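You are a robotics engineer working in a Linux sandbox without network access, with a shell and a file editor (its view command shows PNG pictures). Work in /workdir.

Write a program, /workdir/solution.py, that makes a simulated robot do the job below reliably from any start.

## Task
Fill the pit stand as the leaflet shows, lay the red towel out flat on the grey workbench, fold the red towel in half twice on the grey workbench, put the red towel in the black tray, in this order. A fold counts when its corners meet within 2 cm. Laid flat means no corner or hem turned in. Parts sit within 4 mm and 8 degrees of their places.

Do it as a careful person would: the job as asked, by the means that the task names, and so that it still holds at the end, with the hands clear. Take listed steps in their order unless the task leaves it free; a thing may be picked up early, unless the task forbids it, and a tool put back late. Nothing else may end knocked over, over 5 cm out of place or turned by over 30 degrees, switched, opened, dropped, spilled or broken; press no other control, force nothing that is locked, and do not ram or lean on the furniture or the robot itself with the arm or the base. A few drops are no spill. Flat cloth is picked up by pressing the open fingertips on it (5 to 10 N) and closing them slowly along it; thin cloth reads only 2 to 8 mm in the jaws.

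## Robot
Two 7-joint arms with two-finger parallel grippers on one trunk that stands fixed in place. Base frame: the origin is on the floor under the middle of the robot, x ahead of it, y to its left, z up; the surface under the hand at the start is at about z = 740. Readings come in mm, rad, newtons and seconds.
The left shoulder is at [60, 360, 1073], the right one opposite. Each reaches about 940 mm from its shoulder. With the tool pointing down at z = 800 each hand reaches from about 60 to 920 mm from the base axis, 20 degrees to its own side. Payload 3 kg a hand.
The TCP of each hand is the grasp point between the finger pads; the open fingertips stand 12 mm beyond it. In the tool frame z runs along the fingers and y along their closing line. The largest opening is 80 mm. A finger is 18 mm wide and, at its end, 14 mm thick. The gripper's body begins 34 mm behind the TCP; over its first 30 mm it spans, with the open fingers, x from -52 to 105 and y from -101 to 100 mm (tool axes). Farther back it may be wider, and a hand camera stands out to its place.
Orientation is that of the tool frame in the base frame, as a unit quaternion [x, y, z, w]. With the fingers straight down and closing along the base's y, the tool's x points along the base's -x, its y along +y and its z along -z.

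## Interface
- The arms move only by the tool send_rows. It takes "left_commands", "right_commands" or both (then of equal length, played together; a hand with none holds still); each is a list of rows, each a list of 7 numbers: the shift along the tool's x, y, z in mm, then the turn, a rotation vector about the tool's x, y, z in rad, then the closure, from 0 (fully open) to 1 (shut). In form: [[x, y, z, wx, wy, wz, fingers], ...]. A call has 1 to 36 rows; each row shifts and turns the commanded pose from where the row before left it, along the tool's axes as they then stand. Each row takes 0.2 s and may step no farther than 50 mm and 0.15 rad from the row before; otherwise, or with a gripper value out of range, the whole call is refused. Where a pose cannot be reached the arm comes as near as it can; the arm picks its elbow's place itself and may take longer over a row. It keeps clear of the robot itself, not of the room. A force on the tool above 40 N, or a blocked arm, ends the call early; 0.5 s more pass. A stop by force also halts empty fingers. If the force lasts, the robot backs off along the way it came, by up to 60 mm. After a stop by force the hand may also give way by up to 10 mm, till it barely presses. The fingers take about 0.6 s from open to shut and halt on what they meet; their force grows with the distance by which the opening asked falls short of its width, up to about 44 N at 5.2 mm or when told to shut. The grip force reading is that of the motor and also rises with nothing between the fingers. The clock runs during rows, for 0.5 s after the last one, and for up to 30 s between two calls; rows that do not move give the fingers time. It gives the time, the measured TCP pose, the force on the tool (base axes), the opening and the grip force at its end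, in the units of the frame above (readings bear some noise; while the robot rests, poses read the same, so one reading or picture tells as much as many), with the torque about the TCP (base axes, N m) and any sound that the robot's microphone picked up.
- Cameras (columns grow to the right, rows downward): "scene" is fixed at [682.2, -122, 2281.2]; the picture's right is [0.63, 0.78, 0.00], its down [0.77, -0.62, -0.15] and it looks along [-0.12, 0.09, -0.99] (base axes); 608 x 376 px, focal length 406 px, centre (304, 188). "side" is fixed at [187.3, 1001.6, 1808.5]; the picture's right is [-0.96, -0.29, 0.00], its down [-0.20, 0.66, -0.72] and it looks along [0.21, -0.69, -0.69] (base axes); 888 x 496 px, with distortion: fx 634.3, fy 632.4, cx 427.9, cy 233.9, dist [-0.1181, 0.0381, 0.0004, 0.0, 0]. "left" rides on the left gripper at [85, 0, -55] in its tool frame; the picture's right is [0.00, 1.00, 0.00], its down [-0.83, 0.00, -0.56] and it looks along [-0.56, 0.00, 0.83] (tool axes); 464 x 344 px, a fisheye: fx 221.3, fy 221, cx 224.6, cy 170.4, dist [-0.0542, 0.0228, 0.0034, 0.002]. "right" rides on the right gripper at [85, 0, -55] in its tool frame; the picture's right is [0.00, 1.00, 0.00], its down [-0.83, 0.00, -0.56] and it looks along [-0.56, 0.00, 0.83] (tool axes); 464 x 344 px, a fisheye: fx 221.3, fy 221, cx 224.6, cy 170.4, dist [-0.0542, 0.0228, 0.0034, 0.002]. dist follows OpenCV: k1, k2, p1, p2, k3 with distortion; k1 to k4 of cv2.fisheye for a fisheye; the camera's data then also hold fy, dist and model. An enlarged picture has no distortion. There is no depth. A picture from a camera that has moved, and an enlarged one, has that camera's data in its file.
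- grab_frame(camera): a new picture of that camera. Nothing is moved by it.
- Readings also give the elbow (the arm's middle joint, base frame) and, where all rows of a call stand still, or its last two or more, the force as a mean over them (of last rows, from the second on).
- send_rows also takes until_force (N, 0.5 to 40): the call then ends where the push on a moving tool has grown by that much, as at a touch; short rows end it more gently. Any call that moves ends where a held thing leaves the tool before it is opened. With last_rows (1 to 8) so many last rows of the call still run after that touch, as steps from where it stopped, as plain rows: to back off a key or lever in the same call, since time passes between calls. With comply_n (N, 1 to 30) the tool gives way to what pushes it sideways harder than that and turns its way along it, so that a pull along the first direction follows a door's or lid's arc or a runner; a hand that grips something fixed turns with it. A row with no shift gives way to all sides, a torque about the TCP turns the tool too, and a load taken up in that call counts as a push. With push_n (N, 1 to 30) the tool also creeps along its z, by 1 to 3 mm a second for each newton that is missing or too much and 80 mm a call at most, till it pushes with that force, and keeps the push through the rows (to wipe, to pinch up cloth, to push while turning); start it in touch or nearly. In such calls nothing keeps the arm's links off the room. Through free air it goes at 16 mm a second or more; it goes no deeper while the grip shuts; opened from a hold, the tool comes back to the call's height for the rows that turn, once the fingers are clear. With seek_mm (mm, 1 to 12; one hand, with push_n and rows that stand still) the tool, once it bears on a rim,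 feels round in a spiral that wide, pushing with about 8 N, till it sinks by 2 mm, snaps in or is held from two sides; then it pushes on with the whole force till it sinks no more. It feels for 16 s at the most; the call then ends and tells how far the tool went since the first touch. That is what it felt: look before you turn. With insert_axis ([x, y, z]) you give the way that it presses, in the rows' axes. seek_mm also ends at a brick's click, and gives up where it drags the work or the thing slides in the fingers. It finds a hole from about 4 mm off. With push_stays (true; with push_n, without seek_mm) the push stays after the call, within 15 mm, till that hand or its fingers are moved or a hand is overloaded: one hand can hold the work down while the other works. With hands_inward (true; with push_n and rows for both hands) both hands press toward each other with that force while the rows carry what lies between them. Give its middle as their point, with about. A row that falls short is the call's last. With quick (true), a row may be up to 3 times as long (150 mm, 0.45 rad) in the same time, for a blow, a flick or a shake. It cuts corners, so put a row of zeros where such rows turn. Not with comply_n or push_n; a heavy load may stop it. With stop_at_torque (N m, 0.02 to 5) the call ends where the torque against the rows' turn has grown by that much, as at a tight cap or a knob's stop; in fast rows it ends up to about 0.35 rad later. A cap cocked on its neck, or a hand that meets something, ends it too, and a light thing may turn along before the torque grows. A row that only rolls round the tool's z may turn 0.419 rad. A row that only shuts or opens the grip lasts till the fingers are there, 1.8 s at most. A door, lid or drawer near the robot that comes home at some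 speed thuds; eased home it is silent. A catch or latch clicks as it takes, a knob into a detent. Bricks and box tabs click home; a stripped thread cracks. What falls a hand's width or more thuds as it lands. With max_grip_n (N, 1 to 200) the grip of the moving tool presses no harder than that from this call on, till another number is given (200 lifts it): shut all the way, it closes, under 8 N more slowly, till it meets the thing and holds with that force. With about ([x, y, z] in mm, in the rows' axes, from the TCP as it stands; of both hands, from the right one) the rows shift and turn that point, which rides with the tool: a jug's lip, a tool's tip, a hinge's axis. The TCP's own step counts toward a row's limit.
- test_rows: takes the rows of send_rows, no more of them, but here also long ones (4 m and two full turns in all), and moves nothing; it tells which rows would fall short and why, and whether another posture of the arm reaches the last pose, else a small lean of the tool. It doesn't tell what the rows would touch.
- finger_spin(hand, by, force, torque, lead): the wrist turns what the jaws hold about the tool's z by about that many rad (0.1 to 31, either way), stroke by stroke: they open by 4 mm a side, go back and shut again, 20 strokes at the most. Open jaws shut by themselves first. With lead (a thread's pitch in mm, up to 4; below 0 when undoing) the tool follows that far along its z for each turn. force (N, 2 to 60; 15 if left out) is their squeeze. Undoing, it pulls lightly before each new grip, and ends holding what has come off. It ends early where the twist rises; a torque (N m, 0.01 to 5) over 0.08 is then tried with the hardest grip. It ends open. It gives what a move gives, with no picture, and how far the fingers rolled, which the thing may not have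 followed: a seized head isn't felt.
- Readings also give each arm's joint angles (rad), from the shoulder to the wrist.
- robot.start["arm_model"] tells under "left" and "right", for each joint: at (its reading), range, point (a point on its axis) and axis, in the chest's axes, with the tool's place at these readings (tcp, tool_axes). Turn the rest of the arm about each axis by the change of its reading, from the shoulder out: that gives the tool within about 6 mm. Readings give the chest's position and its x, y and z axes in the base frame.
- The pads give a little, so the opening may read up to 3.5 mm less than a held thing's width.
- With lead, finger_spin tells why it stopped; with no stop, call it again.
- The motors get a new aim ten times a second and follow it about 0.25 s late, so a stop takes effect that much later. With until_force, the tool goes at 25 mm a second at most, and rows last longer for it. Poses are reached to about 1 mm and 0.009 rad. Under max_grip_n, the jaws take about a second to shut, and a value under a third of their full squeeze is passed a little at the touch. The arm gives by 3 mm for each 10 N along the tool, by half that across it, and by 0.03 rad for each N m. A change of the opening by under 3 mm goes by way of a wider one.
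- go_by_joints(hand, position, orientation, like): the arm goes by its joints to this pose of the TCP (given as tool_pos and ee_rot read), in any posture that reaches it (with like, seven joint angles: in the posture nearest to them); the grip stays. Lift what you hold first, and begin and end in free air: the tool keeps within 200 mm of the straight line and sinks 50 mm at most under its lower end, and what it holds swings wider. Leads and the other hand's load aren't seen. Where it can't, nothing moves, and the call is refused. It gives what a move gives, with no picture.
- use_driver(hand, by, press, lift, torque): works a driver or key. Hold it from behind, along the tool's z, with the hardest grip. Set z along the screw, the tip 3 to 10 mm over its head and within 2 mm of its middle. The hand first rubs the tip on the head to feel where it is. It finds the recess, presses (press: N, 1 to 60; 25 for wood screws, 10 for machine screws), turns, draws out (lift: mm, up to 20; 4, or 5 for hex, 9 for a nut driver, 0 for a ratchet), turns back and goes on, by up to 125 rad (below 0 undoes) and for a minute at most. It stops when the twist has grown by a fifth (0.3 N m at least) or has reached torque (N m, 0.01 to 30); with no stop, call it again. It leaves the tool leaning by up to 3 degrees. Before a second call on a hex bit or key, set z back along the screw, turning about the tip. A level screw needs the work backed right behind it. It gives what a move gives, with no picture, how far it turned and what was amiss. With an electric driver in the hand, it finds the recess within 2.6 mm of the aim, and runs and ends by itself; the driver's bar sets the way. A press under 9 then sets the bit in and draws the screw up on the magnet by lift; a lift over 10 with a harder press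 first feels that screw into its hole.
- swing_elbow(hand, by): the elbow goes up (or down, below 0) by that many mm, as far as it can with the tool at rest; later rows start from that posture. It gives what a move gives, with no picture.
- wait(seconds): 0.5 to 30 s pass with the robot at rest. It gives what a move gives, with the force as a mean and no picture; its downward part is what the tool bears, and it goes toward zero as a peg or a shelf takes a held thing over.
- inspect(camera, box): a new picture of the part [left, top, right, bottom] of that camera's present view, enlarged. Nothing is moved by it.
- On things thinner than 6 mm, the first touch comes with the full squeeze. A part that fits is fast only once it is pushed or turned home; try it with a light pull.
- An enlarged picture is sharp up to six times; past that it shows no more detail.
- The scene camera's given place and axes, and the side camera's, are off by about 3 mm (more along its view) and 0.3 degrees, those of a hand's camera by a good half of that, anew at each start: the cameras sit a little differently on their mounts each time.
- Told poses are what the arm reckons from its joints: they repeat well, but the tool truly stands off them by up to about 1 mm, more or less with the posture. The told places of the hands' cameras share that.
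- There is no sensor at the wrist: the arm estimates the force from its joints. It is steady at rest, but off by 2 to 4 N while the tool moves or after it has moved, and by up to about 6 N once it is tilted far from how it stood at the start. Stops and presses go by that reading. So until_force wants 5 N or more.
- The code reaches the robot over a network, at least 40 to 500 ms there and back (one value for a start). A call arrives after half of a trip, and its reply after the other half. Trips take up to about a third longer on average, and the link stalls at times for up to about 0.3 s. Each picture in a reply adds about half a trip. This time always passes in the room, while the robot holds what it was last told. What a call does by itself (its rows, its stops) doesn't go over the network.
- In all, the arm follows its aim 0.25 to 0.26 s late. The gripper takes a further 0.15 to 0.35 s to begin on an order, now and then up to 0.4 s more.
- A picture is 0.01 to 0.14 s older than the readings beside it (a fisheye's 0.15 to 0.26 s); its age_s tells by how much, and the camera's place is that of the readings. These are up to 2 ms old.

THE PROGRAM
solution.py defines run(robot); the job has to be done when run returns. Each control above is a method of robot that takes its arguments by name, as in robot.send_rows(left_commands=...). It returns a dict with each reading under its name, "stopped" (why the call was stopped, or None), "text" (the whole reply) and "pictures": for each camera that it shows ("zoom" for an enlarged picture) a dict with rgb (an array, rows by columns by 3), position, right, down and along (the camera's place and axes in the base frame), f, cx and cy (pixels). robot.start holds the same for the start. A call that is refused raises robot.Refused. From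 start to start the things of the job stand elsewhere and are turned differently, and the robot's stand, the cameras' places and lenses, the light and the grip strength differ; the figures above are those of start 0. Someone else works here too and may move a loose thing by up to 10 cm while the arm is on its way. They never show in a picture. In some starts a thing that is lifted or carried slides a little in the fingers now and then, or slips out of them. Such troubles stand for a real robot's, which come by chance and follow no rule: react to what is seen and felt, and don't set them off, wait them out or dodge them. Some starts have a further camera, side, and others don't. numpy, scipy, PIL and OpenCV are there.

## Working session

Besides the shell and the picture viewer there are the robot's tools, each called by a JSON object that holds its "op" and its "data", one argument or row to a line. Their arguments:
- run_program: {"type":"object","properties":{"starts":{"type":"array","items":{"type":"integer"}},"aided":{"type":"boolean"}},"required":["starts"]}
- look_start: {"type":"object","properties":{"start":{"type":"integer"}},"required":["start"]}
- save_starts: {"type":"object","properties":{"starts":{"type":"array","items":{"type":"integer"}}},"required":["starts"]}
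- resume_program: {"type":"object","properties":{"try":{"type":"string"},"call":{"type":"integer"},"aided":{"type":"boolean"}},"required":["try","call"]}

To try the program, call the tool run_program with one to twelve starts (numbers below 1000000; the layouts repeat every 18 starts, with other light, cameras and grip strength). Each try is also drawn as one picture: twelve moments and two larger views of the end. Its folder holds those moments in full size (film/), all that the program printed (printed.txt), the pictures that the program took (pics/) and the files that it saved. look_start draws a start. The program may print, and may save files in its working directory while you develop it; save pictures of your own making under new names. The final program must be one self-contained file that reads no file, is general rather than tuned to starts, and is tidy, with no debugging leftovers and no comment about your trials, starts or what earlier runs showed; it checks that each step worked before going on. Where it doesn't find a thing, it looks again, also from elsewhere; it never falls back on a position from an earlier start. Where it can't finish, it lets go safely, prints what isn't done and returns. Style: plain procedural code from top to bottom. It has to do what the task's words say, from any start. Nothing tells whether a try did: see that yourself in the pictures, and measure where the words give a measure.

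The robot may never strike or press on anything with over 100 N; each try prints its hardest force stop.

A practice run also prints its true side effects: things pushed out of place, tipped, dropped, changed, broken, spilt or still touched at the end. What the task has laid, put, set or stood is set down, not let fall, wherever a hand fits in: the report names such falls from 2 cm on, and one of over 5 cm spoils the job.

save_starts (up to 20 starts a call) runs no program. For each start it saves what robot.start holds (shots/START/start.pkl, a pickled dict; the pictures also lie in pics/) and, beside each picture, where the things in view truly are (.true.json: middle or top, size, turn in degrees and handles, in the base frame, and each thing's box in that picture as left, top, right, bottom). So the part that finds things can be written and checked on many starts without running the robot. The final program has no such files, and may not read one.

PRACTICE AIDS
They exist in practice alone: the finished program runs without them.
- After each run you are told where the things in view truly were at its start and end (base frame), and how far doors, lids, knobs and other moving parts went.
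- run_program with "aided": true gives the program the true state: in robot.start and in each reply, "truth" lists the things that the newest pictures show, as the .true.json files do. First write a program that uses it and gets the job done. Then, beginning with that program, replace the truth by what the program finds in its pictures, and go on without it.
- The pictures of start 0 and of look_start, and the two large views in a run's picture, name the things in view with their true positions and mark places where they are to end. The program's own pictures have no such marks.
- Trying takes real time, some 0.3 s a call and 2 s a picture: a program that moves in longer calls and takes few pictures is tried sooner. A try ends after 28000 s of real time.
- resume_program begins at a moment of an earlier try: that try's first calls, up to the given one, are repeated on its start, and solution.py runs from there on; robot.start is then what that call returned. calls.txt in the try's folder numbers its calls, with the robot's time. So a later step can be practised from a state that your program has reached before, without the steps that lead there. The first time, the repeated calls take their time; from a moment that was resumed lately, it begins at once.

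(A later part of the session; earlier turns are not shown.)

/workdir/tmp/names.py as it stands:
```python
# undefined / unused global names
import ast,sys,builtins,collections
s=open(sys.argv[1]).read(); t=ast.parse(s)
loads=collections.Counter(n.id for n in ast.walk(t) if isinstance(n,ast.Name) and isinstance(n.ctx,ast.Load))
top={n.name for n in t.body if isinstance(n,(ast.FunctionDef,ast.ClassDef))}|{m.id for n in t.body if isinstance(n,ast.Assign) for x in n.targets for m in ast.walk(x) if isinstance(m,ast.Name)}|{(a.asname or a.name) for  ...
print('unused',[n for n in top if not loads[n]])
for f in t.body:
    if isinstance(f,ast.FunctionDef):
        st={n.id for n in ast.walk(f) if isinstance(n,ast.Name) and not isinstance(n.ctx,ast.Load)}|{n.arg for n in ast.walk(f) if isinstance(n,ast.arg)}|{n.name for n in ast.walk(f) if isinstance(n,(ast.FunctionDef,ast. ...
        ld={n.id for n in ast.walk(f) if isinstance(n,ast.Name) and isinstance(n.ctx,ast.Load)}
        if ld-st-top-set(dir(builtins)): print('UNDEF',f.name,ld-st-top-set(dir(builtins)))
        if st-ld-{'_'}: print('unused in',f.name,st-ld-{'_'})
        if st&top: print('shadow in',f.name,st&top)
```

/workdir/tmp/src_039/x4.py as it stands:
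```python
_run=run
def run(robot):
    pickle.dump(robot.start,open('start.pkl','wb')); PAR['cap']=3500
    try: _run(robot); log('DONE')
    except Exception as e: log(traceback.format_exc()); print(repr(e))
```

```bash
cd /workdir && ./final tmp/clean.py && python3 tmp/names.py tmp/clean.py; cat src/a_core.py
```

```text
2537 lines; longest 135
unused []
shadow in outline {'run'}
unused in search {'place'}
shadow in refine {'spread'}
shadow in find_in_hand {'spread'}
shadow in spare_place {'apart'}
shadow in fit_stand {'spread'}
"""Fill the pit stand, lay the red towel flat, fold it twice and put it in the tray.

Lengths are in mm. A pose is a 4 x 4 matrix in the base frame. Angles are in degrees,
except for joint angles and rotation vectors.
"""
import contextlib
import itertools

import cv2
import numpy as np
from scipy import ndimage
from scipy.spatial.transform import Rotation

HANDS = ('left', 'right')
OTHER = {'left': 'right', 'right': 'left'}
SIDE = {'left': 1.0, 'right': -1.0}
BENCH_Z = 740.0
HOVER_Z = BENCH_Z + 210.0
UP = np.array([0.0, 0.0, 1.0])
FULL_OPENING = 80.0

# What the program has learned so far in this run.
S = {}


class Trouble(Exception):
    """A step did not work."""


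# ---------------------------------------------------------------- poses

def unit(v):
    v = np.asarray(v, float)
    return v / (np.linalg.norm(v, axis=-1, keepdims=True) + 1e-12)


def length(v):
    return np.linalg.norm(v, axis=-1)


def heading(v):
    return float(np.degrees(np.arctan2(v[1], v[0])))


def way(angle):
    """The level unit vector with this heading."""
    return np.array([np.cos(np.radians(angle)), np.sin(np.radians(angle)), 0.0])


def wrap(angle, period=360.0):
    return (angle + period / 2) % period - period / 2


def at_height(p, z):
    return np.array([p[0], p[1], z], float)


def shift(x, y=None, z=None):
    pose = np.eye(4)
    pose[:3, 3] = x if y is None else (x, y, z)
    return pose


def turn(axis, angle):
    pose = np.eye(4)
    pose[:3, :3] = Rotation.from_rotvec(unit(axis) * np.radians(angle)).as_matrix()
    return pose


def nudge(six):
    """The pose given by a shift and a rotation vector."""
    pose = shift(six[:3])
    pose[:3, :3] = Rotation.from_rotvec(six[3:]).as_matrix()
    return pose


def frame(origin, y_axis, z_axis):
    z = unit(z_axis)
    x = unit(np.cross(y_axis, z))
    pose = shift(origin)
    pose[:3, :3] = np.column_stack([x, np.cross(z, x), z])
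    return pose


def inverse(pose):
    return np.linalg.inv(pose)


def place_of(pose):
    return pose[..., :3, 3].copy()


def carry(pose, points):
    return np.asarray(points, float) @ pose[:3, :3].T + pose[:3, 3]


def raised(pose, by):
    return shift(0, 0, by) @ pose


def raised_to(pose, z):
    return raised(pose, z - pose[2, 3])


def angle_between(a, b):
    return float(np.degrees(Rotation.from_matrix(a[:3, :3].T @ b[:3, :3]).magnitude()))


def pointing_down(place, camera_heading, lean=0.0):
    """A tool pose with its camera on the given side; a positive lean lowers the camera."""
    return frame(place, way(camera_heading - 90), -UP) @ turn([0, 1, 0], -lean)


def blend(a, b, parts):
    """Poses on the straight way from a to b."""
    parts = np.asarray(parts, float)[:, None]
    spin = Rotation.from_matrix(a[:3, :3].T @ b[:3, :3]).as_rotvec()
    poses = np.tile(np.eye(4), (len(parts), 1, 1))
    poses[:, :3, :3] = a[:3, :3] @ Rotation.from_rotvec(parts * spin).as_matrix()
    poses[:, :3, 3] = a[:3, 3] + parts * (b[:3, 3] - a[:3, 3])
    return poses


def block(pose, size, corner=0.0):
    """A piece of an obstacle: a box that stands on the pose's origin, with rounded upright edges."""
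    return pose @ shift(0, 0, size[2] / 2), np.asarray(size, float) / 2, corner


def box_corners(centre, size):
    return np.asarray(centre, float) + np.array(list(itertools.product((-.5, .5), repeat=3))) * size


# ---------------------------------------------------------------- the arms' kinematics

# Balls that cover the right arm when it stands straight up: link, place from the shoulder, radius.
ARM_BALLS = np.array([
    (0, 0, 0, -270, 85), (1, 0, 0, -170, 64), (1, 0, -25, -90, 62), (1, 0, -70, 0, 62),
    (2, 0, 70, 0, 62), (2, 0, 0, 0, 62), (2, 0, 35, 80, 62), (2, 0, 0, 160, 62),
    (3, 0, 0, 230, 60), (3, 82, 60, 316, 55), (4, 82, 0, 316, 55), (4, 82, -60, 316, 55),
    (4, 30, -25, 375, 56), (5, 0, 0, 455, 60), (5, 0, 40, 520, 50), (5, 0, 75, 575, 40),
    (5, 0, 88, 635, 42), (5, 0, 82, 700, 52), (5, 0, 35, 700, 52), (6, 0, -5, 700, 52),
    (6, -45, 0, 700, 52), (6, -88, 0, 660, 50), (6, -88, 0, 715, 50), (7, -88, 0, 770, 48)], float)
# Balls that cover the hand and its camera, and one finger at zero opening: place from the TCP, radius.
HAND_BALLS = np.array(
    [(-58, 0, -122, 32), (-28, 0, -60, 24), (86, 0, -58, 22), (55, 0, -78, 15)]
    + [(0, y, -55, 23) for y in (-82, -55, -28, 0, 28, 55, 82)]
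    + [(0, y, -78, 28) for y in (-75, -38, 0, 38, 75)], float)
FINGER_BALLS = np.array([(0, 15, -28, 12), (0, 11, -12, 11), (0, 6, 4, 9)], float)
FIRST_HAND_BALL = len(ARM_BALLS)
FIRST_FINGER_BALL = FIRST_HAND_BALL + len(HAND_BALLS)
LOAD_BALLS = 3
RADII = np.concatenate([ARM_BALLS[:, 4], HAND_BALLS[:, 3], FINGER_BALLS[:, 3], FINGER_BALLS[:, 3],
                        [15.0] * LOAD_BALLS])
JOINT_MARGIN = 0.1
STRETCHED_ELBOW = 0.62
FOLDED_ELBOW = 2.88
HAND_TO_HAND_GAP = 6.0


def link_motions(points, axes, angles):
    """How each link is moved when the joints turn by the angles (postures x 7)."""
    motions = [np.tile(np.eye(4), (len(angles), 1, 1))]
    for point, axis, angle in zip(points, axes, angles.T):
        skew = np.cross(np.eye(3), axis)
        step = motions[0].copy()
        step[:, :3, :3] += (np.sin(angle)[:, None, None] * skew
                            + (1 - np.cos(angle))[:, None, None] * (skew @ skew))
        step[:, :3, 3] = point - step[:, :3, :3] @ point
        motions.append(motions[-1] @ step)
    return np.stack(motions, 1)


def read_arm(start, hand):
    """The arm's joints and tool as they stand with all joint angles at zero."""
    told = start['arm_model'][hand]
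    chest = np.array(start['chest position'])
    points, axes = chest + told['point'], unit(told['axis'])
    tool = shift(chest + told['tcp'])
    tool[:3, :3] = Rotation.from_matrix(np.array(told['tool_axes']).T).as_matrix()
    back = link_motions(points, axes, -np.array([told['at']]))[0]
    limits = np.array(told['range']) + [JOINT_MARGIN, -JOINT_MARGIN]
    limits[3, 0] = STRETCHED_ELBOW
    return {'points': np.array([carry(m, p) for m, p in zip(back, points)]),
            'axes': np.array([m[:3, :3] @ a for m, a in zip(back, axes)]),
            'tool': back[7] @ tool, 'low': limits[:, 0], 'high': limits[:, 1]}


def shoulder(hand):
    return S['arms'][hand]['points'][0]


def tool_poses(hand, joints):
    arm = S['arms'][hand]
    return link_motions(arm['points'], arm['axes'], joints)[:, 7] @ arm['tool']


def solve_joints(hand, joints, goals, rounds, keep_first=False):
    """Moves each posture to its goal by the least joint motion, as the controller does."""
    arm = S['arms'][hand]
    for done in range(rounds + 1):
        motions = link_motions(arm['points'], arm['axes'], joints)
        tool = motions[:, 7] @ arm['tool']
        spin = Rotation.from_matrix(goals[:, :3, :3] @ tool[:, :3, :3].transpose(0, 2, 1)).as_rotvec()
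        miss = np.hstack([(goals[:, :3, 3] - tool[:, :3, 3]) / 300, spin])
        if done == rounds:
            return joints, length(miss) < 0.006
        axes = np.einsum('njab,jb->nja', motions[:, :7, :3, :3], arm['axes'])
        points = np.einsum('njab,jb->nja', motions[:, :7, :3, :3], arm['points']) + motions[:, :7, :3, 3]
        effect = np.concatenate([np.cross(axes, tool[:, None, :3, 3] - points) / 300, axes], 2)
        if keep_first:
            effect[:, 0] = 0
        gram = effect.transpose(0, 2, 1) @ effect + 1e-4 * np.eye(6)
        step = (effect @ np.linalg.solve(gram, miss[..., None]))[..., 0]
        joints = joints + step / np.maximum(1, np.abs(step).max(1, keepdims=True) / 0.5)


def ball_places(hand, joints, opening):
    """Where the balls of the arm, the hand and what it holds are (postures x balls x 3)."""
    arm = S['arms'][hand]
    finger = FINGER_BALLS[:, :3] + [0, opening / 2, 0]
    on_tool = np.vstack([HAND_BALLS[:, :3], finger, finger * [1, -1, 1], S['load'][hand]])
    at_zero = np.vstack([arm['points'][0] + ARM_BALLS[:, 1:4] * [1, -SIDE[hand], 1], carry(arm['tool'], on_tool)])
    links = np.concatenate([ARM_BALLS[:, 0].astype(int), [7] * len(on_tool)])
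    motions = link_motions(arm['points'], arm['axes'], joints)[:, links]
    return np.einsum('nkab,kb->nka', motions[..., :3, :3], at_zero) + motions[..., :3, 3]


def set_load(hand, ends=((0, 0, -50), (0, 0, -50))):
    """Tells the planner from where to where, in the tool frame, the held thing reaches."""
    S['load'][hand] = np.linspace(ends[0], ends[1], LOAD_BALLS)


def distance_to(obstacle, points):
    """How far the points are from the named obstacle; below 0 inside it."""
    distances = []
    for pose, half, corner in S['obstacles'][obstacle]:
        beyond = np.abs((points - pose[:3, 3]) @ pose[:3, :3]) - half + (corner, corner, 0)
        aside = length(np.maximum(beyond[..., :2], 0)) + np.minimum(beyond[..., :2].max(-1), 0) - corner
        beyond = np.stack([aside, beyond[..., 2]], -1)
        distances.append(length(np.maximum(beyond, 0)) + np.minimum(beyond.max(-1), 0))
    return np.min(distances, 0)


def ball_gap(a, radii_a, b, radii_b):
    squares = (a * a).sum(-1)[..., :, None] + (b * b).sum(-1)[..., None, :] - 2 * a @ np.swapaxes(b, -1, -2)
    return (np.sqrt(np.maximum(squares, 0)) - radii_a[:, None] - radii_b).min((-1, -2))


def room_gap(balls, ignore=()):
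    """The least gap from the arm to the bench, the known obstacles and its own base."""
    spare = (RADII + np.where(np.arange(len(RADII)) < FIRST_HAND_BALL, 10, 0))[:balls.shape[1]]
    gap = (balls[:, 4:FIRST_FINGER_BALL, 2] - spare[4:FIRST_FINGER_BALL]).min(1) - BENCH_Z
    for name in S['obstacles']:
        if name not in ignore:
            gap = np.minimum(gap, (distance_to(name, balls[:, 7:]) - spare[7:]).min(1))
    return np.minimum(gap, ball_gap(balls[:, :7], RADII[:7], balls[:, 16:], spare[16:]) - 20)


def arms_gap(balls, other_balls):
    """The least gap between the two arms, fingers and loads apart."""
    n = FIRST_FINGER_BALL
    spare = RADII[:n] + np.where(np.arange(n) < FIRST_HAND_BALL, 5, 0)
    return ball_gap(balls[..., :n, :], spare, other_balls[..., :n, :], spare) - HAND_TO_HAND_GAP


def balls_now(hand):
    return ball_places(hand, joints_of(hand)[None], width_of(hand))


def gap_cost(gap):
    return 30.0 / (np.clip(gap, 0, 40) + 4.0)


def ways_to_do(hand, options, opening, ignore=(), other_arm=None):
    """The postures in which the arm gets through an option's poses, the best first.

    An option is a dict with 'poses' (equally many in each) and 'cost'. The other arm is given by its balls.
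    After troubles, chance has a say, so that a way that has failed is not tried again and again.
    """
    arm = S['arms'][hand]
    swings = np.array([0, .4, -.4, .8, -.8, 1.2, -1.2, 1.6, -1.6])
    paths = np.array([np.concatenate([o['poses'][:1]] + [blend(a, b, (1 / 3, 2 / 3, 1)) for a, b
                                                          in zip(o['poses'], o['poses'][1:])]) for o in options])
    which = np.repeat(np.arange(len(options)), len(swings))
    swing = np.tile(swings, len(options))
    first = paths[which, 0]
    wrist = first[:, :3, 3] - 207 * first[:, :3, 2] - shoulder(hand)
    bearing = np.arctan2(wrist[:, 1], wrist[:, 0])
    joints = np.tile([0, 0.3, 0, 2.1, 0, 0.9, 0], (len(which), 1))
    joints[:, 0] = -SIDE[hand] * (bearing + swing)
    joints[:, 2] = SIDE[hand] * swing
    roll = tool_poses(hand, joints)[:, :3, :3].transpose(0, 2, 1) @ first[:, :3, :3]
    joints[:, 6] = -SIDE[hand] * np.arctan2(roll[:, 1, 0] - roll[:, 0, 1], roll[:, 0, 0] + roll[:, 1, 1])
    joints, _ = solve_joints(hand, joints, first, 12, keep_first=True)
    middle = (arm['low'] + arm['high']) / 2
    joints = middle + wrap(joints - middle, 2 * np.pi)
    track, least = joints[:, None][:, :0], np.full(len(which), np.inf)
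    for k in range(paths.shape[1]):
        joints, good = solve_joints(hand, joints, paths[which, k], 3)
        balls = ball_places(hand, joints, opening)
        least = np.minimum(least, room_gap(balls[:, :-LOAD_BALLS], ignore))
        if other_arm is not None:
            least = np.minimum(least, arms_gap(balls, other_arm))
        good &= (least > 0) & (joints > arm['low']).all(1) & (joints < arm['high']).all(1)
        track = np.concatenate([track, joints[:, None]], 1)
        joints, track, least, which, swing = (a[good] for a in (joints, track, least, which, swing))
        if not len(which):
            return []
    slack = np.minimum(track - arm['low'], arm['high'] - track).min((1, 2))
    cost = (np.array([options[i]['cost'] for i in which]) + gap_cost(least) + np.abs(swing)
            + 0.2 / (np.minimum(slack, 0.5) + 0.06) + 0.15 * np.abs(track[:, 0] - joints_of(hand)).max(1)
            + 1.5 * S['troubles'] * S['chance'].random(len(options))[which])
    return [dict(options[which[i]], cost=cost[i], joints=track[i]) for i in np.argsort(cost)]


def best_pair(options, opening, ignore=()):
    """The best way for both arms to get through their poses together, or None."""
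    ways = {h: ways_to_do(h, options[h], opening, ignore) for h in HANDS}
    if not all(ways.values()):
        return None
    balls = {h: np.array([ball_places(h, w['joints'], opening) for w in ways[h]], np.float32) for h in HANDS}
    right_costs = np.array([w['cost'] for w in ways['right']])
    best = None
    for left, left_balls in zip(ways['left'], balls['left']):
        if best and left['cost'] + right_costs[0] + gap_cost(np.inf) >= best['cost']:
            break
        gap = arms_gap(balls['right'], left_balls).min(1)
        cost = np.where(gap > 0, left['cost'] + right_costs + gap_cost(gap), np.inf)
        if cost.min() < (best['cost'] if best else np.inf):
            best = {'cost': cost.min(), 'left': left, 'right': ways['right'][cost.argmin()]}
    return best


# ---------------------------------------------------------------- moving

def pose_of(hand):
    pose = shift(S['now'][hand + '_tool_pos'])
    pose[:3, :3] = Rotation.from_quat(S['now'][hand + '_ee_rot']).as_matrix()
    return pose


def joints_of(hand):
    return np.array(S['now'][hand + '_joint angles'])


def width_of(hand):
    return S['now'][hand + '_width']


def call(control, **arguments):
    """Uses one of the robot's controls and keeps its readings."""
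    try:
        reply = getattr(S['robot'], control)(**arguments)
    except S['robot'].Refused as refusal:
        raise Trouble(f'{control} was refused: {refusal}')
    S['now'].update(reply)
    return reply


def move(steps, pace=40.0, may_stop=False, **manner):
    """Takes one hand or both through their steps; tells why it was stopped, or None.

    A step is a pose to go to in a straight line, or an opening to take for one row.
    The pace is in mm a row.
    """
    rows = {h: [] for h in steps}
    last = {h: pose_of(h) for h in steps}
    for goals in zip(*steps.values()):
        count = 1
        for hand, goal in zip(steps, goals):
            if np.ndim(goal):
                count = max(count, int(np.ceil(max(length(place_of(goal - last[hand])) / pace,
                                                   angle_between(last[hand], goal) / 8.0))))
        for hand, goal in zip(steps, goals):
            if not np.ndim(goal):
                S['opening'][hand], goal = float(np.clip(goal, 0, FULL_OPENING)), last[hand]
            for pose in blend(last[hand], goal, np.arange(1, count + 1) / count):
                change = inverse(last[hand]) @ pose
                rows[hand].append([*change[:3, 3].tolist(), *Rotation.from_matrix(change[:3, :3]).as_rotvec().tolist(),
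                                   1 - S['opening'][hand] / FULL_OPENING])
                last[hand] = pose
    for begin in range(0, max(map(len, rows.values())), 36):
        stopped = call('send_rows', **{h + '_commands': r[begin:begin + 36] for h, r in rows.items()},
                       **manner)['stopped']
        if stopped and not may_stop:
            raise Trouble(stopped)
        if stopped:
            return stopped
    return None


def joint_way_gap(hand, *stations):
    """The least gap on the way through the postures; where the hand sags, the way counts as blocked."""
    joints = np.concatenate([np.linspace(a, b, 25) for a, b in zip(stations, stations[1:])])
    balls = ball_places(hand, joints[2:-2], width_of(hand))
    lowest = (balls[:, FIRST_HAND_BALL:, 2] - RADII[FIRST_HAND_BALL:]).min(1)
    sag = lowest.min() - min(lowest[0] - 20, lowest[-1] - 20, BENCH_Z + 100)
    return min(room_gap(balls).min(), arms_gap(balls, balls_now(OTHER[hand])).min(), sag)


def go_by_joints(hand, goal):
    """Turns the joints straight to the posture; a way that is long, bulges or is refused is taken in halves."""
    postures = np.linspace(joints_of(hand), goal, 3)
    poses, stride = tool_poses(hand, postures), np.abs(goal - postures[0]).max()
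    if stride < 3 and length(place_of(poses[1] - (poses[0] + poses[2]) / 2)) < 120:
        try:
            stopped = call('go_by_joints', hand=hand, position=poses[2, :3, 3].tolist(), like=goal.tolist(),
                           orientation=Rotation.from_matrix(poses[2, :3, :3]).as_quat().tolist())['stopped']
        except Trouble:
            if stride < 0.8:
                raise
        else:
            if stopped:
                raise Trouble(stopped)
            return
    go_by_joints(hand, postures[1])
    if np.abs(joints_of(hand) - postures[1]).max() > stride / 3:
        raise Trouble(f'the {hand} arm does not take the posture asked of it')
    go_by_joints(hand, goal)


def go_through(hand, postures):
    for before, joints in zip([joints_of(hand), *postures], postures):
        if np.abs(joints - before).max() > 0.01:
            go_by_joints(hand, joints)


def sidestep(hand, joints):
    """The posture itself or, if it is close to the other arm, one with the tool drawn away from that arm."""
    def gap(postures):
        return arms_gap(ball_places(hand, postures, width_of(hand)), balls_now(OTHER[hand]))

    arm, pose = S['arms'][hand], tool_poses(hand, joints[None])[0]
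    if gap(joints[None]) > 70:
        return joints
    goals = np.array([shift(140 * way(angle) + up * UP) @ pose for angle in range(0, 360, 30) for up in (0, 70)])
    postures, good = solve_joints(hand, np.tile(joints, (len(goals), 1)), goals, 6)
    postures = postures[good & (postures > arm['low']).all(1) & (postures < arm['high']).all(1)]
    return max(postures, key=lambda p: min(joint_way_gap(hand, joints, p), 15) + gap(p[None]) / 12, default=joints)


def detours(hand, first, last):
    """Ways between two postures: direct, with the tool kept high, with the arm drawn back and, after troubles, by chance."""
    arm, direct = S['arms'][hand], np.linspace(first, last, 5)
    poses = tool_poses(hand, direct)
    ways = [direct[:0]]
    for height in poses[[0, -1], 2, 3].max() + (0, 70):
        goals = np.array([raised_to(pose, max(pose[2, 3], height)) for pose in poses[1:-1]])
        ways.append(solve_joints(hand, direct[1:-1], goals, 6)[0])
    ways += [direct[2:3] + [SIDE[hand] * aside, -back, 0, -back * straighten, 0, 0, 0]
             for back in (0, .2, .4, .7) for aside in (0, -.3, .3, -.6) for straighten in (0, .7, -.7)]
    ways += [direct[1::2] + S['chance'].normal((0, -.3, 0, -.2, 0, 0, 0), 0.3, (2, 7)) for _ in range(40 * S['troubles'])]
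    return [[first, *np.clip(between, arm['low'], arm['high']), last] for between in ways]


def travel(hand, goal):
    """Brings the arm into a posture by a clear way."""
    stations = [joints_of(hand), goal]
    if joint_way_gap(hand, *stations) < 12:
        first, last = (sidestep(hand, joints) for joints in stations)
        detour = max(detours(hand, first, last), key=lambda postures: min(joint_way_gap(hand, *postures), 15))
        if joint_way_gap(hand, *detour) < min(joint_way_gap(hand, first, first) - 2, 0):
            raise Trouble(f'the {hand} arm has no clear way')
        stations[1:1] = detour
    go_through(hand, stations)


def rise(hand, z=HOVER_Z):
    """Lifts the hand straight up, as near to the height as the arm can go without touching anything."""
    arm, pose, joints = S['arms'][hand], pose_of(hand), joints_of(hand)[None]
    top, before = pose[2, 3], -np.inf
    for height in np.linspace(top, z, 9):
        joints, good = solve_joints(hand, joints, raised_to(pose, height)[None], 3)
        balls = ball_places(hand, joints, width_of(hand))
        gaps = np.append(room_gap(balls[:, :FIRST_HAND_BALL]), arms_gap(balls, balls_now(OTHER[hand])))
        if (not good[0] or (joints < arm['low'] - 0.04).any() or (joints > arm['high'] + 0.04).any()
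                or joints[0, 3] > max(FOLDED_ELBOW, joints_of(hand)[3] + 0.01) or (gaps < np.minimum(before - 1, 0)).any()):
            break
        top, before = height, gaps
    if top > pose[2, 3] + 5:
        move({hand: [raised_to(pose, top)]})


def go_to_one_of(hand, options, opening=None, ignore=()):
    """Brings the hand to the first pose of the best option and returns that option."""
    ways = ways_to_do(hand, options, width_of(hand) if opening is None else opening, ignore, balls_now(OTHER[hand]))
    if not ways:
        raise Trouble(f'the {hand} hand cannot reach {place_of(options[0]["poses"][-1]).round()}')
    travel(hand, ways[0]['joints'][0])
    return ways[0]


def parking(hand, off_the_bench=False):
    right_side = (70, 345, -90) if off_the_bench else (330, 20, -40)
    offset = (130, 330, -60) if hand == 'left' else right_side
    return {'poses': [pointing_down(shoulder(hand) + offset, heading(offset) + 180)], 'cost': 0}


def park(hand, off_the_bench=False):
    """Takes the arm out of the way of the other arm, or out of the view of the whole bench."""
    option = parking(hand, off_the_bench)
    if length(place_of(pose_of(hand) - option['poses'][0])) > 20:
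        rise(hand)
        go_to_one_of(hand, [option])


def prepare(robot):
    S.clear()
    S.update(robot=robot, now=dict(robot.start), obstacles={}, load={}, parked={},
             troubles=0, chance=np.random.default_rng(0),
             arms={h: read_arm(robot.start, h) for h in HANDS},
             opening={h: min(robot.start[h + '_width'], FULL_OPENING) for h in HANDS})
    for hand in HANDS:
        set_load(hand)
        joints = ways_to_do(hand, [parking(hand)], FULL_OPENING)[0]['joints']
        S['parked'][hand] = ball_places(hand, joints, FULL_OPENING)
```

```bash
cd /workdir && cat src/h_run.py src/dev.py src/x4.py; sed -n 1,290p src/g_towel.py
```

```text
# ---------------------------------------------------------------- the job

def what_is_left():
    """The steps that are not done, in their order."""
    parts = [f'seat the {part["name"]}' for part in S['parts'] if not part['seated']]
    steps = ['lay the towel flat', 'fold it once', 'fold it again', 'put it in the tray, with the tray at its place']
    return parts + steps[0 if S.get('folds') is None else S['folds'] + 1:]


def park_hands():
    for hand in HANDS:
        park(hand)


def run(robot):
    prepare(robot)
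    read_cameras()
    list_parts()
    tidying = [free_hands]
    try:
        fill_stand()
        persist(require, free_hands, 'tray')
        begin_with_towel()
        tidying = [set_towel_down, return_tray]
        persist(tend_towel, set_towel_down, steps=80)
        print(f'The stand is filled, and the towel lies folded in the tray, its corners about {corner_gaps()[0]:.0f} mm apart.')
    except Trouble as trouble:
        print(f'Stopped, because {trouble}. Not done: {"; ".join(what_is_left())}.')
    for step in [*tidying, park_hands]:
        with contextlib.suppress(Trouble):
            step()
import pickle, time
np.set_printoptions(precision=1, suppress=True, linewidth=200)
def log(*a):
    with open('log.txt','a') as f: print('%6.1f #%d'%(S['now'].get('time_s',0),S.get('ncall',0)),*a,file=f)
_call=call
def call(control,**a):
    S['ncall']=S.get('ncall',0)+1
    r=_call(control,**a)
    if control!='inspect':
        with open('joints.txt','a') as f: print(S['ncall'],r['time_s'],control[:4],*[x for h in HANDS for x in (np.round(r[h+'_joint angles'],2).tolist(),np.round(r[h+'_tool_pos']).astype(int).tolist(),r[h+'_width'],int(length(r[h+'_ft_force'])))],file=f)
    if r.get('time_s',0)>PAR.get('cap',1e9): raise TimeoutError
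    for l in r['text'].split('\n'):
        if not l.startswith(('left_','right_','time_s','chest','left joints','right joints','stops so','hardest press')) and len(l)>6 and 'of its own' not in l: log('  >>',control,l[:260])
    if r.get('truth'): S['lasttruth']=r['truth']
    for t in r.get('truth') or []:
        S.setdefault('truth',{})[t['name']]=t
    return r
def keep(v):
    S['nview']=n=S.get('nview',0)+1; v['n']=n
    pickle.dump(dict(v,truth=S.get('lasttruth'),now={k:x for k,x in S['now'].items() if k not in('pictures','text','arm_model','truth')}),open('v%03d.pkl'%n,'wb')); log('view',n,v['camera'])
    return v
_look=look; _chart=chart
def look(*a,**k): return keep(_look(*a,**k))
def chart(*a,**k): return keep(_chart(*a,**k))
import traceback
def _wrap(name,after):
    f=globals()[name]
    def g(*a,**k):
        r=f(*a,**k); after(r,*a,**k); return r
    globals()[name]=g
_wrap('find_part',lambda r,v,p,*a,**k: log('find',p['name'],v['camera'],'%.2f'%S['score'],None if r is None else (carry(r,middle_of(SHAPES[p['kind']])),r[:3,2])))
_pick=pick
def pick(*a): log('plan',S['plan']); return _pick(*a)
_wrap('look_at_held',lambda r,h: log('held',h,S['score'],'w %.1f'%width_of(h),place_of(S['held'][h][1]),S['held'][h][1][:3,2]*57.3,err(S['held'][h][0],r,pose_of(h))))
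def err(part,pose,tool):
    c=carry(pose,middle_of(SHAPES[part['kind']])); ts=[t for t in S.get('lasttruth') or [] if part['kind'] in t['name']]
    if not ts: return ''
    t=min(ts,key=lambda t:length(t['centre']-c)); tilt=np.degrees(np.arccos(np.clip(pose[2,2],-1,1)))
    return 'err %.1f %.1f %.1f / %.0f'%(*((c-t['centre'])@tool[:3,:3]),min(tilt-t['tilt'],tilt-180+t['tilt'],key=abs))
PAR={}
def tw(tag):
    t=[t for t in S.get('lasttruth') or [] if t['name']=='red towel']
    if t:
        c=np.array(t[0]['own_corners']); d=length(c[:,None,:2]-c[None,:,:2])
        log('TOWEL',tag,t[0]['lies_open'],'top',t[0]['top_z'],c.astype(int).tolist(),np.sort(d[np.triu_indices(4,1)]).round())
def peek(tag,hand=None):
    hand=hand or max(HANDS,key=lambda h:pose_of(h)[0,3]-pose_of(h)[2,3]); keep(enlarge(hand,(90,50),(360,290))); tw(tag)
def dump():
    pickle.dump({k:v for k,v in S.items() if k not in('robot','now','cameras')},open('S%d.pkl'%S['ncall'],'wb'))
_tend=globals().get('tend_towel')
def tend_towel(): log('STEP'); dump(); return _tend()
def force_on(hand): return np.array(S['now'][hand + '_ft_force'])
_run=run
def run(robot):
    pickle.dump(robot.start,open('start.pkl','wb')); PAR['cap']=2800
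    try: _run(robot); log('DONE')
    except Exception as e: log(traceback.format_exc()); print(repr(e))
# ---------------------------------------------------------------- handling the towel

INSET = 16.0
PINCH_HOVER = 110.0
GENTLE_GRIP = 15.0
HANG = 250.0
RUN_UP = 225.0
# The fingertips' way into the tray: along its diagonal, from its middle, and above the bench.
INTO_TRAY = [(-175, 0, 100), (-110, 0, 110), (0, 0, 80), (56, 0, 42), (68, 0, 24)]
# By the layers that are pinched at a hem (0: only the topmost, away from the hem): the opening, the hand's slant,
# and the height from which the fingertips feel their way down.
PINCH_OPENING = {0: 28.0, 1: 44.0, 2: 44.0, 4: 60.0}
SLANT = {0: 0.0, 1: 4.5, 2: 9.0, 4: 13.5}
FEEL_FROM = {0: 22.0, 1: 10.0, 2: 10.0, 4: 16.0}
# By the layers that are folded over: how far short of their goal the fingers stop, since they have gathered some cloth,
# and how far to the side, since the upper layers shift back in the next fold and on the way into the tray.
GATHERED = {1: {'left': 37.0, 'right': 30.0}, 2: {'left': 25.0, 'right': 30.0}}
FOLD_OFFSET = {1: {'left': 13.0, 'right': 3.0}, 2: {'left': -5.0, 'right': -1.0}}
# Gathering a hem draws the towel over the bench. By the layers: how far it was drawn, and how far the stroke moves on.
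DRAWN = 12.0
MAKE_UP = {1: ((-1, 8, 16), (31, 4, -4)), 2: ((-8, 4, 20, 32), (28, 16, -16, -28))}
ONE_CORNER = np.zeros((1, 3))
# A slide of the tray is a shift along x and y and a turn about its middle. So far off its place the tray may be left.
TRAY_PLAY = np.array([18.0, 18.0, 8.0])


def strokes(path, outward, onward, layers, every=1, slants=0.0, **notes):
    """The ways for a hand to pinch so many layers at a hem and take its fingertips along a path.

    One finger comes down beside the hem, on its outward side; the hand slants so that this finger reaches the bench.
    A slant is a level vector: where the hand's top goes, and by how many degrees. In the end the hand leaves onward
    and upward. The planner gets only every so many poses of the path.
    """
    options, outward, slants = [], np.broadcast_to(outward, np.shape(path)), np.zeros(np.shape(path)) + slants
    slants[0] = SLANT[layers] * outward[0]
    for side, lean in itertools.product((-90, 90), (0, -8, 8, -16, 16, -24, 22, -32)):
        course = [shift(place) @ turn(np.cross(UP, slant), length(slant))
                  @ pointing_down(np.zeros(3), heading(out) + side, lean) @ shift(0, 0, -12)
                  for place, out, slant in zip(path, outward, slants)]
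        poses = [raised(course[0], PINCH_HOVER), *course[::every], shift(22 * onward + 80 * UP) @ course[-1]]
        options.append(dict(notes, opening=PINCH_OPENING[layers], course=np.array(course), onward=onward, lean=(side, lean),
                            poses=poses, cost=(abs(lean) + length(slants[-1])) / 8))
    return options


def plan_strokes(options, ignore=()):
    """The best way for each of the hands to make one of its strokes; None if there is none."""
    opening = next(iter(options.values()))[0]['opening']
    if len(options) == 2:
        best = best_pair(options, opening, ignore)
        return best and {hand: best[hand] for hand in HANDS}
    (hand, choices), = options.items()
    ways = ways_to_do(hand, choices, opening, ignore, S['parked'][OTHER[hand]])
    return {hand: ways[0]} if ways else None


def cheapest(plans):
    return min(filter(None, plans), key=lambda plan: sum(stroke['cost'] for stroke in plan.values()), default=None)


def plan_for_either_hand(options):
    return cheapest(plan_strokes({hand: options}) for hand in HANDS)


def go_by_corner(hand, stroke, towel):
    """Shifts the stroke to where the hand sees the corner that it is to pinch."""
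    stroke['shifted'] = corner_shift(hand, towel, stroke['corner'], np.zeros(3))
    stroke['course'] = shift(stroke['shifted']) @ stroke['course']


def go_by_goal(hand, stroke, towel):
    """Shifts a fold's stroke to where the hand sees its goal; that also tells how much cloth the fingers hold."""
    expected, onward = stroke['shifted'] - DRAWN * stroke['onward'], stroke['onward']
    offset = corner_shift(hand, towel, stroke['goal'], expected) - expected
    stroke['goal seen'] = stroke['goal'] + expected + offset
    offset += (np.interp(DRAWN - offset @ onward, *MAKE_UP[towel['layers']]) - offset @ onward) * onward
    stroke['course'] = shift(offset) @ stroke['course']


def drawn_goal(hand, stroke, towel):
    """Where the goal of a fold has been drawn to, as the hand sees it before it lets go. The fingers may hide its tip."""
    onward, aside, goal = stroke['onward'], stroke['aside'], stroke['goal'] + stroke['shifted']
    view = look(hand, carry(shift(goal - 5 * onward), ring(50, 0)))
    tw('goal_' + hand)
    place, = outermost(view, goal, [3 * onward + aside], towel['layers'])
    return place + max((stroke['goal seen'] - place) @ aside, 0) * aside


def pinch(plan, towel, above):
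    """Pinches the towel where the planned strokes begin; the fingertips feel their way down from so far above."""
    park('left')
    if 'right' not in plan:
        park('right')
    for hand in reversed(plan):
        travel(hand, plan[hand]['joints'][0])
    move({hand: [stroke['opening']] for hand, stroke in plan.items()})
    for hand, stroke in plan.items():
        go_by_corner(hand, stroke, towel)
    tools = {hand: stroke['course'][0] @ shift(0, 0, -above) for hand, stroke in plan.items()}
    move({hand: [raised(tool, 20), tool] for hand, tool in tools.items()}, pace=20.0)
    for hand, stroke in plan.items():
        corner_shift(hand, towel, stroke['corner'], stroke['shifted'])
    S['strokes'] = {hand: stroke['course'][:1] for hand, stroke in plan.items()}
    for force, wider in ((7.0, 0), (9.0, 8), (10.0, 16)):
        move({hand: int(3 + 0.4 * above) * [plan[hand]['opening'] + wider] + 6 * [0.0] for hand in tools},
             push_n=force, max_grip_n=GENTLE_GRIP)
        log('pinched', [(h, plan[h]['lean'], pose_of(h)[2, 3], width_of(h)) for h in tools])
        tools = {hand: tool for hand, tool in tools.items() if width_of(hand) < 1.0}
        if not tools:
            return
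        move({hand: [pose_of(hand) @ shift(0, 0, -8), plan[hand]['opening'] + wider + 8] for hand in tools})
    raise Trouble('the fingers do not catch the towel')


def follow(plan, *stretch, pace=25.0):
    """Takes the pinched towel along a stretch of the planned strokes; tells whether it is still in the fingers."""
    S['strokes'] = {hand: stroke['course'] for hand, stroke in plan.items()}
    move({hand: stroke['course'][slice(*stretch)] for hand, stroke in plan.items()}, pace=pace)
    return min(map(width_of, plan)) > 1.0


def release(plan, sense=1):
    """Opens the fingers gently, tips the gathered hem over and rises."""
    move({hand: [width_of(hand) + wider for wider in (6, 13, 20)] for hand in plan})
    S['strokes'] = {}
    move({hand: [shift(sense * on * stroke['onward'] + up * UP) @ pose_of(hand) for on, up in ((0, 6), (22, 12), (22, 80))]
          for hand, stroke in plan.items()}, pace=15.0)


def set_towel_down():
    """Takes what the fingers hold of the towel to the end of their strokes, and lets go of it there."""
    if S['strokes']:
        passed = max(length(place_of(course - pose_of(hand))).argmin() for hand, course in S['strokes'].items())
        move({hand: course[passed:] for hand, course in S['strokes'].items()}, pace=20.0, may_stop=True)
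        move({hand: [20.0, 32.0] for hand in S['strokes']}, may_stop=True)
        S['strokes'] = {}
    for hand in HANDS:
        rise(hand)


# ---------------------------------------------------------------- folding

def arc(begin, end):
    """The way of a hem that is folded over. It comes down at a low angle, so that the cloth stays taut."""
    angle = np.linspace(0, np.pi, 13)[:, None]
    left = (1 + np.cos(angle)) / 2
    return end - left * (end - begin) + np.minimum(0.38 * np.sin(angle), 0.55 * left) * length(end - begin) * UP


def fold_strokes(corners, layers, inset=INSET, slanted=HANDS):
    """Each hand's ways to fold one layer from right to left, or two layers away from the robot."""
    corners = np.roll(corners, layers - 2, 0)
    options = {}
    for hand, (corner, goal, beside, across) in (('left', corners[[0, 3, 1, 2]]), ('right', corners[[1, 2, 0, 3]])):
        onward, offset = unit(goal - corner), FOLD_OFFSET[layers][hand] * unit(corners[1] - corners[0])
        aside = unit(goal - across)
        path = arc(corner + INSET * onward + inset * unit(beside - corner),
                   goal + offset - GATHERED[layers][hand] * onward - inset * aside + (2 * LAYER * layers - 1) * UP)
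        options[hand] = strokes(path, -onward, onward, layers if hand in slanted else 1, 6, corner=corner, goal=goal, aside=aside)
    return options


def plan_fold(corners, layers):
    """The strokes of a fold, or None. Where room is short, they begin elsewhere on the hem and the right hand slants less."""
    plan = plan_strokes(fold_strokes(corners, layers))
    for inset in (32, 56) if layers == 1 else (INSET, 10, 22):
        plan = plan or plan_strokes(fold_strokes(corners, layers, inset, ['left']))
    return plan


def fold(towel):
    """Folds the towel in half; on the way the hands look where the corners have to go."""
    plan = plan_fold(quadrangle(towel), towel['layers'])
    if not plan:
        S['sheet'] = None
        return lay_flat(towel)
    pinch(plan, towel, FEEL_FROM[towel['layers']])
    tw('pinched')
    if not follow(plan, 1, 5):
        follow(plan, 3, None, -1)
        return release(plan, -1)
    follow(plan, 5, 9)
    S['folds'] += 1
    S['corners laid'] = [(stroke['goal'], 0.0) for stroke in plan.values()]
    S['unchecked'] = [(stroke['onward'] + stroke['aside'], []) for stroke in plan.values()]
    for hand, stroke in plan.items():
        go_by_goal(hand, stroke, towel)
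    tw('mid')
    follow(plan, 9, None, pace=15.0)
    for hand, (_, hidden), pile in zip(plan, S['unchecked'], (S['piles'][-1], ONE_CORNER)):
        hidden.extend(drawn_goal(hand, plan[hand], towel) + pile)
    tw('end')
    return release(plan)


# ---------------------------------------------------------------- making room

def edge_of(pose, size=TOWEL_SIZE):
    corners = rectangle(pose, size)
    return np.linspace(corners, np.roll(corners, 1, 0), 12).reshape(-1, 3)


def slid_tray(slide):
    """The tray's pose when it is slid so from its own place."""
    x, y, angle = slide - S['tray slid']
    return shift(x, y, 0) @ S['poses']['tray'] @ turn(UP, angle)


@contextlib.contextmanager
def supposing_tray(slide):
    """Lets the planner suppose for a while that the tray is slid so."""
    tray = S['poses']['tray']
    note('tray', 'tray', slid_tray(slide))
    yield
    note('tray', 'tray', tray)


def tray_aside(edges):
    """How far to the right of its place the tray has to be to clear each of the edges; infinite if the bench ends before."""
    tray = slid_tray(0)
    most = carry(inverse(S['poses']['bench']), solid_of('tray', tray))[:, 1].min() + BENCH_SIZE[1] / 2 - 10
    asides = np.arange(0, max(most, 1), 10)
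    local = (edges + asides[:, None, None, None] * (0, 1, 0) - place_of(tray)) @ tray[:3, :3]
    enough = length(np.maximum(np.abs(local[..., :2]) - TRAY_SIZE / 2, 0)).min(-1) > 40
    return np.where(enough.any(0), asides[enough.argmax(0)], np.inf)


def can_fold_on(sheet, aside, spare):
    """Tells whether both folds can be made with so much to spare along and across the towel."""
    size = TOWEL_SIZE + spare
    halves = [rectangle(sheet @ shift(8, 70 + side * spare[1] / 2, 0), (size[0], 150)) for side in (-1, 1)]
    with supposing_tray((0, -aside, 0)):
        return (all(plan_strokes(fold_strokes(half, 2)) for half in halves)
                and plan_strokes(fold_strokes(rectangle(sheet @ shift(8, 0, 0), size), 1)))


def choose_sheet():
    """Where the towel is to be laid flat."""
    middle = place_of(S['poses']['bench'])
    sheets = np.array([shift(at_height(middle + (x, y, 0), CLOTH_Z)) @ turn(UP, angle)
                       for x in range(-250, -120, 10) for y in range(-280, -60, 10) for angle in range(-16, 17, 8)])
    edges = np.array([edge_of(sheet) for sheet in sheets])
    aside = tray_aside(edges)
    balls = np.vstack([carry(pointing_down((x, 146, 14), 90, 8), HAND_BALLS[:, :3]) for x in (-135, 122)])
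    balls = np.array([carry(sheet, balls) for sheet in sheets])
    hand_room = np.min([(distance_to(name, balls) - np.tile(HAND_BALLS[:, 3], 2)).min(1)
                        for name in S['obstacles'] if name != 'tray'], 0)
    room = free_room(edges, ['tray']).min(1)
    room_ahead = free_room(edges + (HANG - 150) * sheets[:, None, :3, 0], ['tray']).min(1)
    cost = (length((place_of(sheets) - (530, -90, CLOTH_Z)) / 70) ** 2 + [abs(heading(sheet[:3, 0]) + 5) / 8 for sheet in sheets]
            + 3 * gap_cost(room - 6) + np.maximum(30 - hand_room, 0) / 4 + 8 * (hand_room < 0) + np.maximum(-room_ahead, 0) / 5
            + 2 * (aside > 0) + aside / 60 + 50 * (room < 6))
    likely = []
    while len(likely) < 20 and np.isfinite(cost.min()):
        likely.append(cost.argmin())
        cost += 5 * (length(edges - edges[likely[-1]]).max(1) < 20)
    for spare, best in itertools.product(((30, 14), (16, 10), (4, 4), (-10, 0)), likely):
        if can_fold_on(sheets[best], aside[best], spare):
            log('sheet', spare, likely.index(best), place_of(sheets[best]) - middle, round(heading(sheets[best][:3, 0])), 'aside', aside[best], 'room %.0f hand %.0f' % (room[best], hand_room[best]))
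            return sheets[best]
    raise Trouble('there is no room to lay the towel flat')


def find_tray(views):
    """Finds the tray anew in the first of the views that shows it; gives the slide from where it was thought to be."""
    before = S['poses']['tray']
    for view in views:
        pose, share = refine(view, SHAPES['tray'], before, ON_THE_LEVEL, 5.0)
        log('tray share', view['camera'], share, place_of(pose - before))
        if share < 0.55:
            pose = find_large(view, 'tray') if 'along' not in view else None
        if pose is not None:
            note('tray', 'tray', pose)
            return np.array([*place_of(pose - before)[:2], wrap(heading(pose[:3, 0]) - heading(before[:3, 0]), 90)])
    raise Trouble('the tray is not seen')


def depth_in_tray(places):
    """How far inside the tray's rim the places are."""
    return (TRAY_SIZE / 2 - np.abs(carry(inverse(S['poses']['tray']), places)[..., :2])).min(-1)


def look_at_tray(hand):
    return find_tray(itertools.chain([look(hand, solid_of('tray', S['poses']['tray']))], clear_views()))


def slide_tray(slide):
    """Takes the tray by its rim, clear of the towel, and slides it till it is so far from its own place."""
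    stages = np.linspace(S['tray slid'], slide, 3)
    trays, options = np.array([slid_tray(stage) for stage in stages]), []
```

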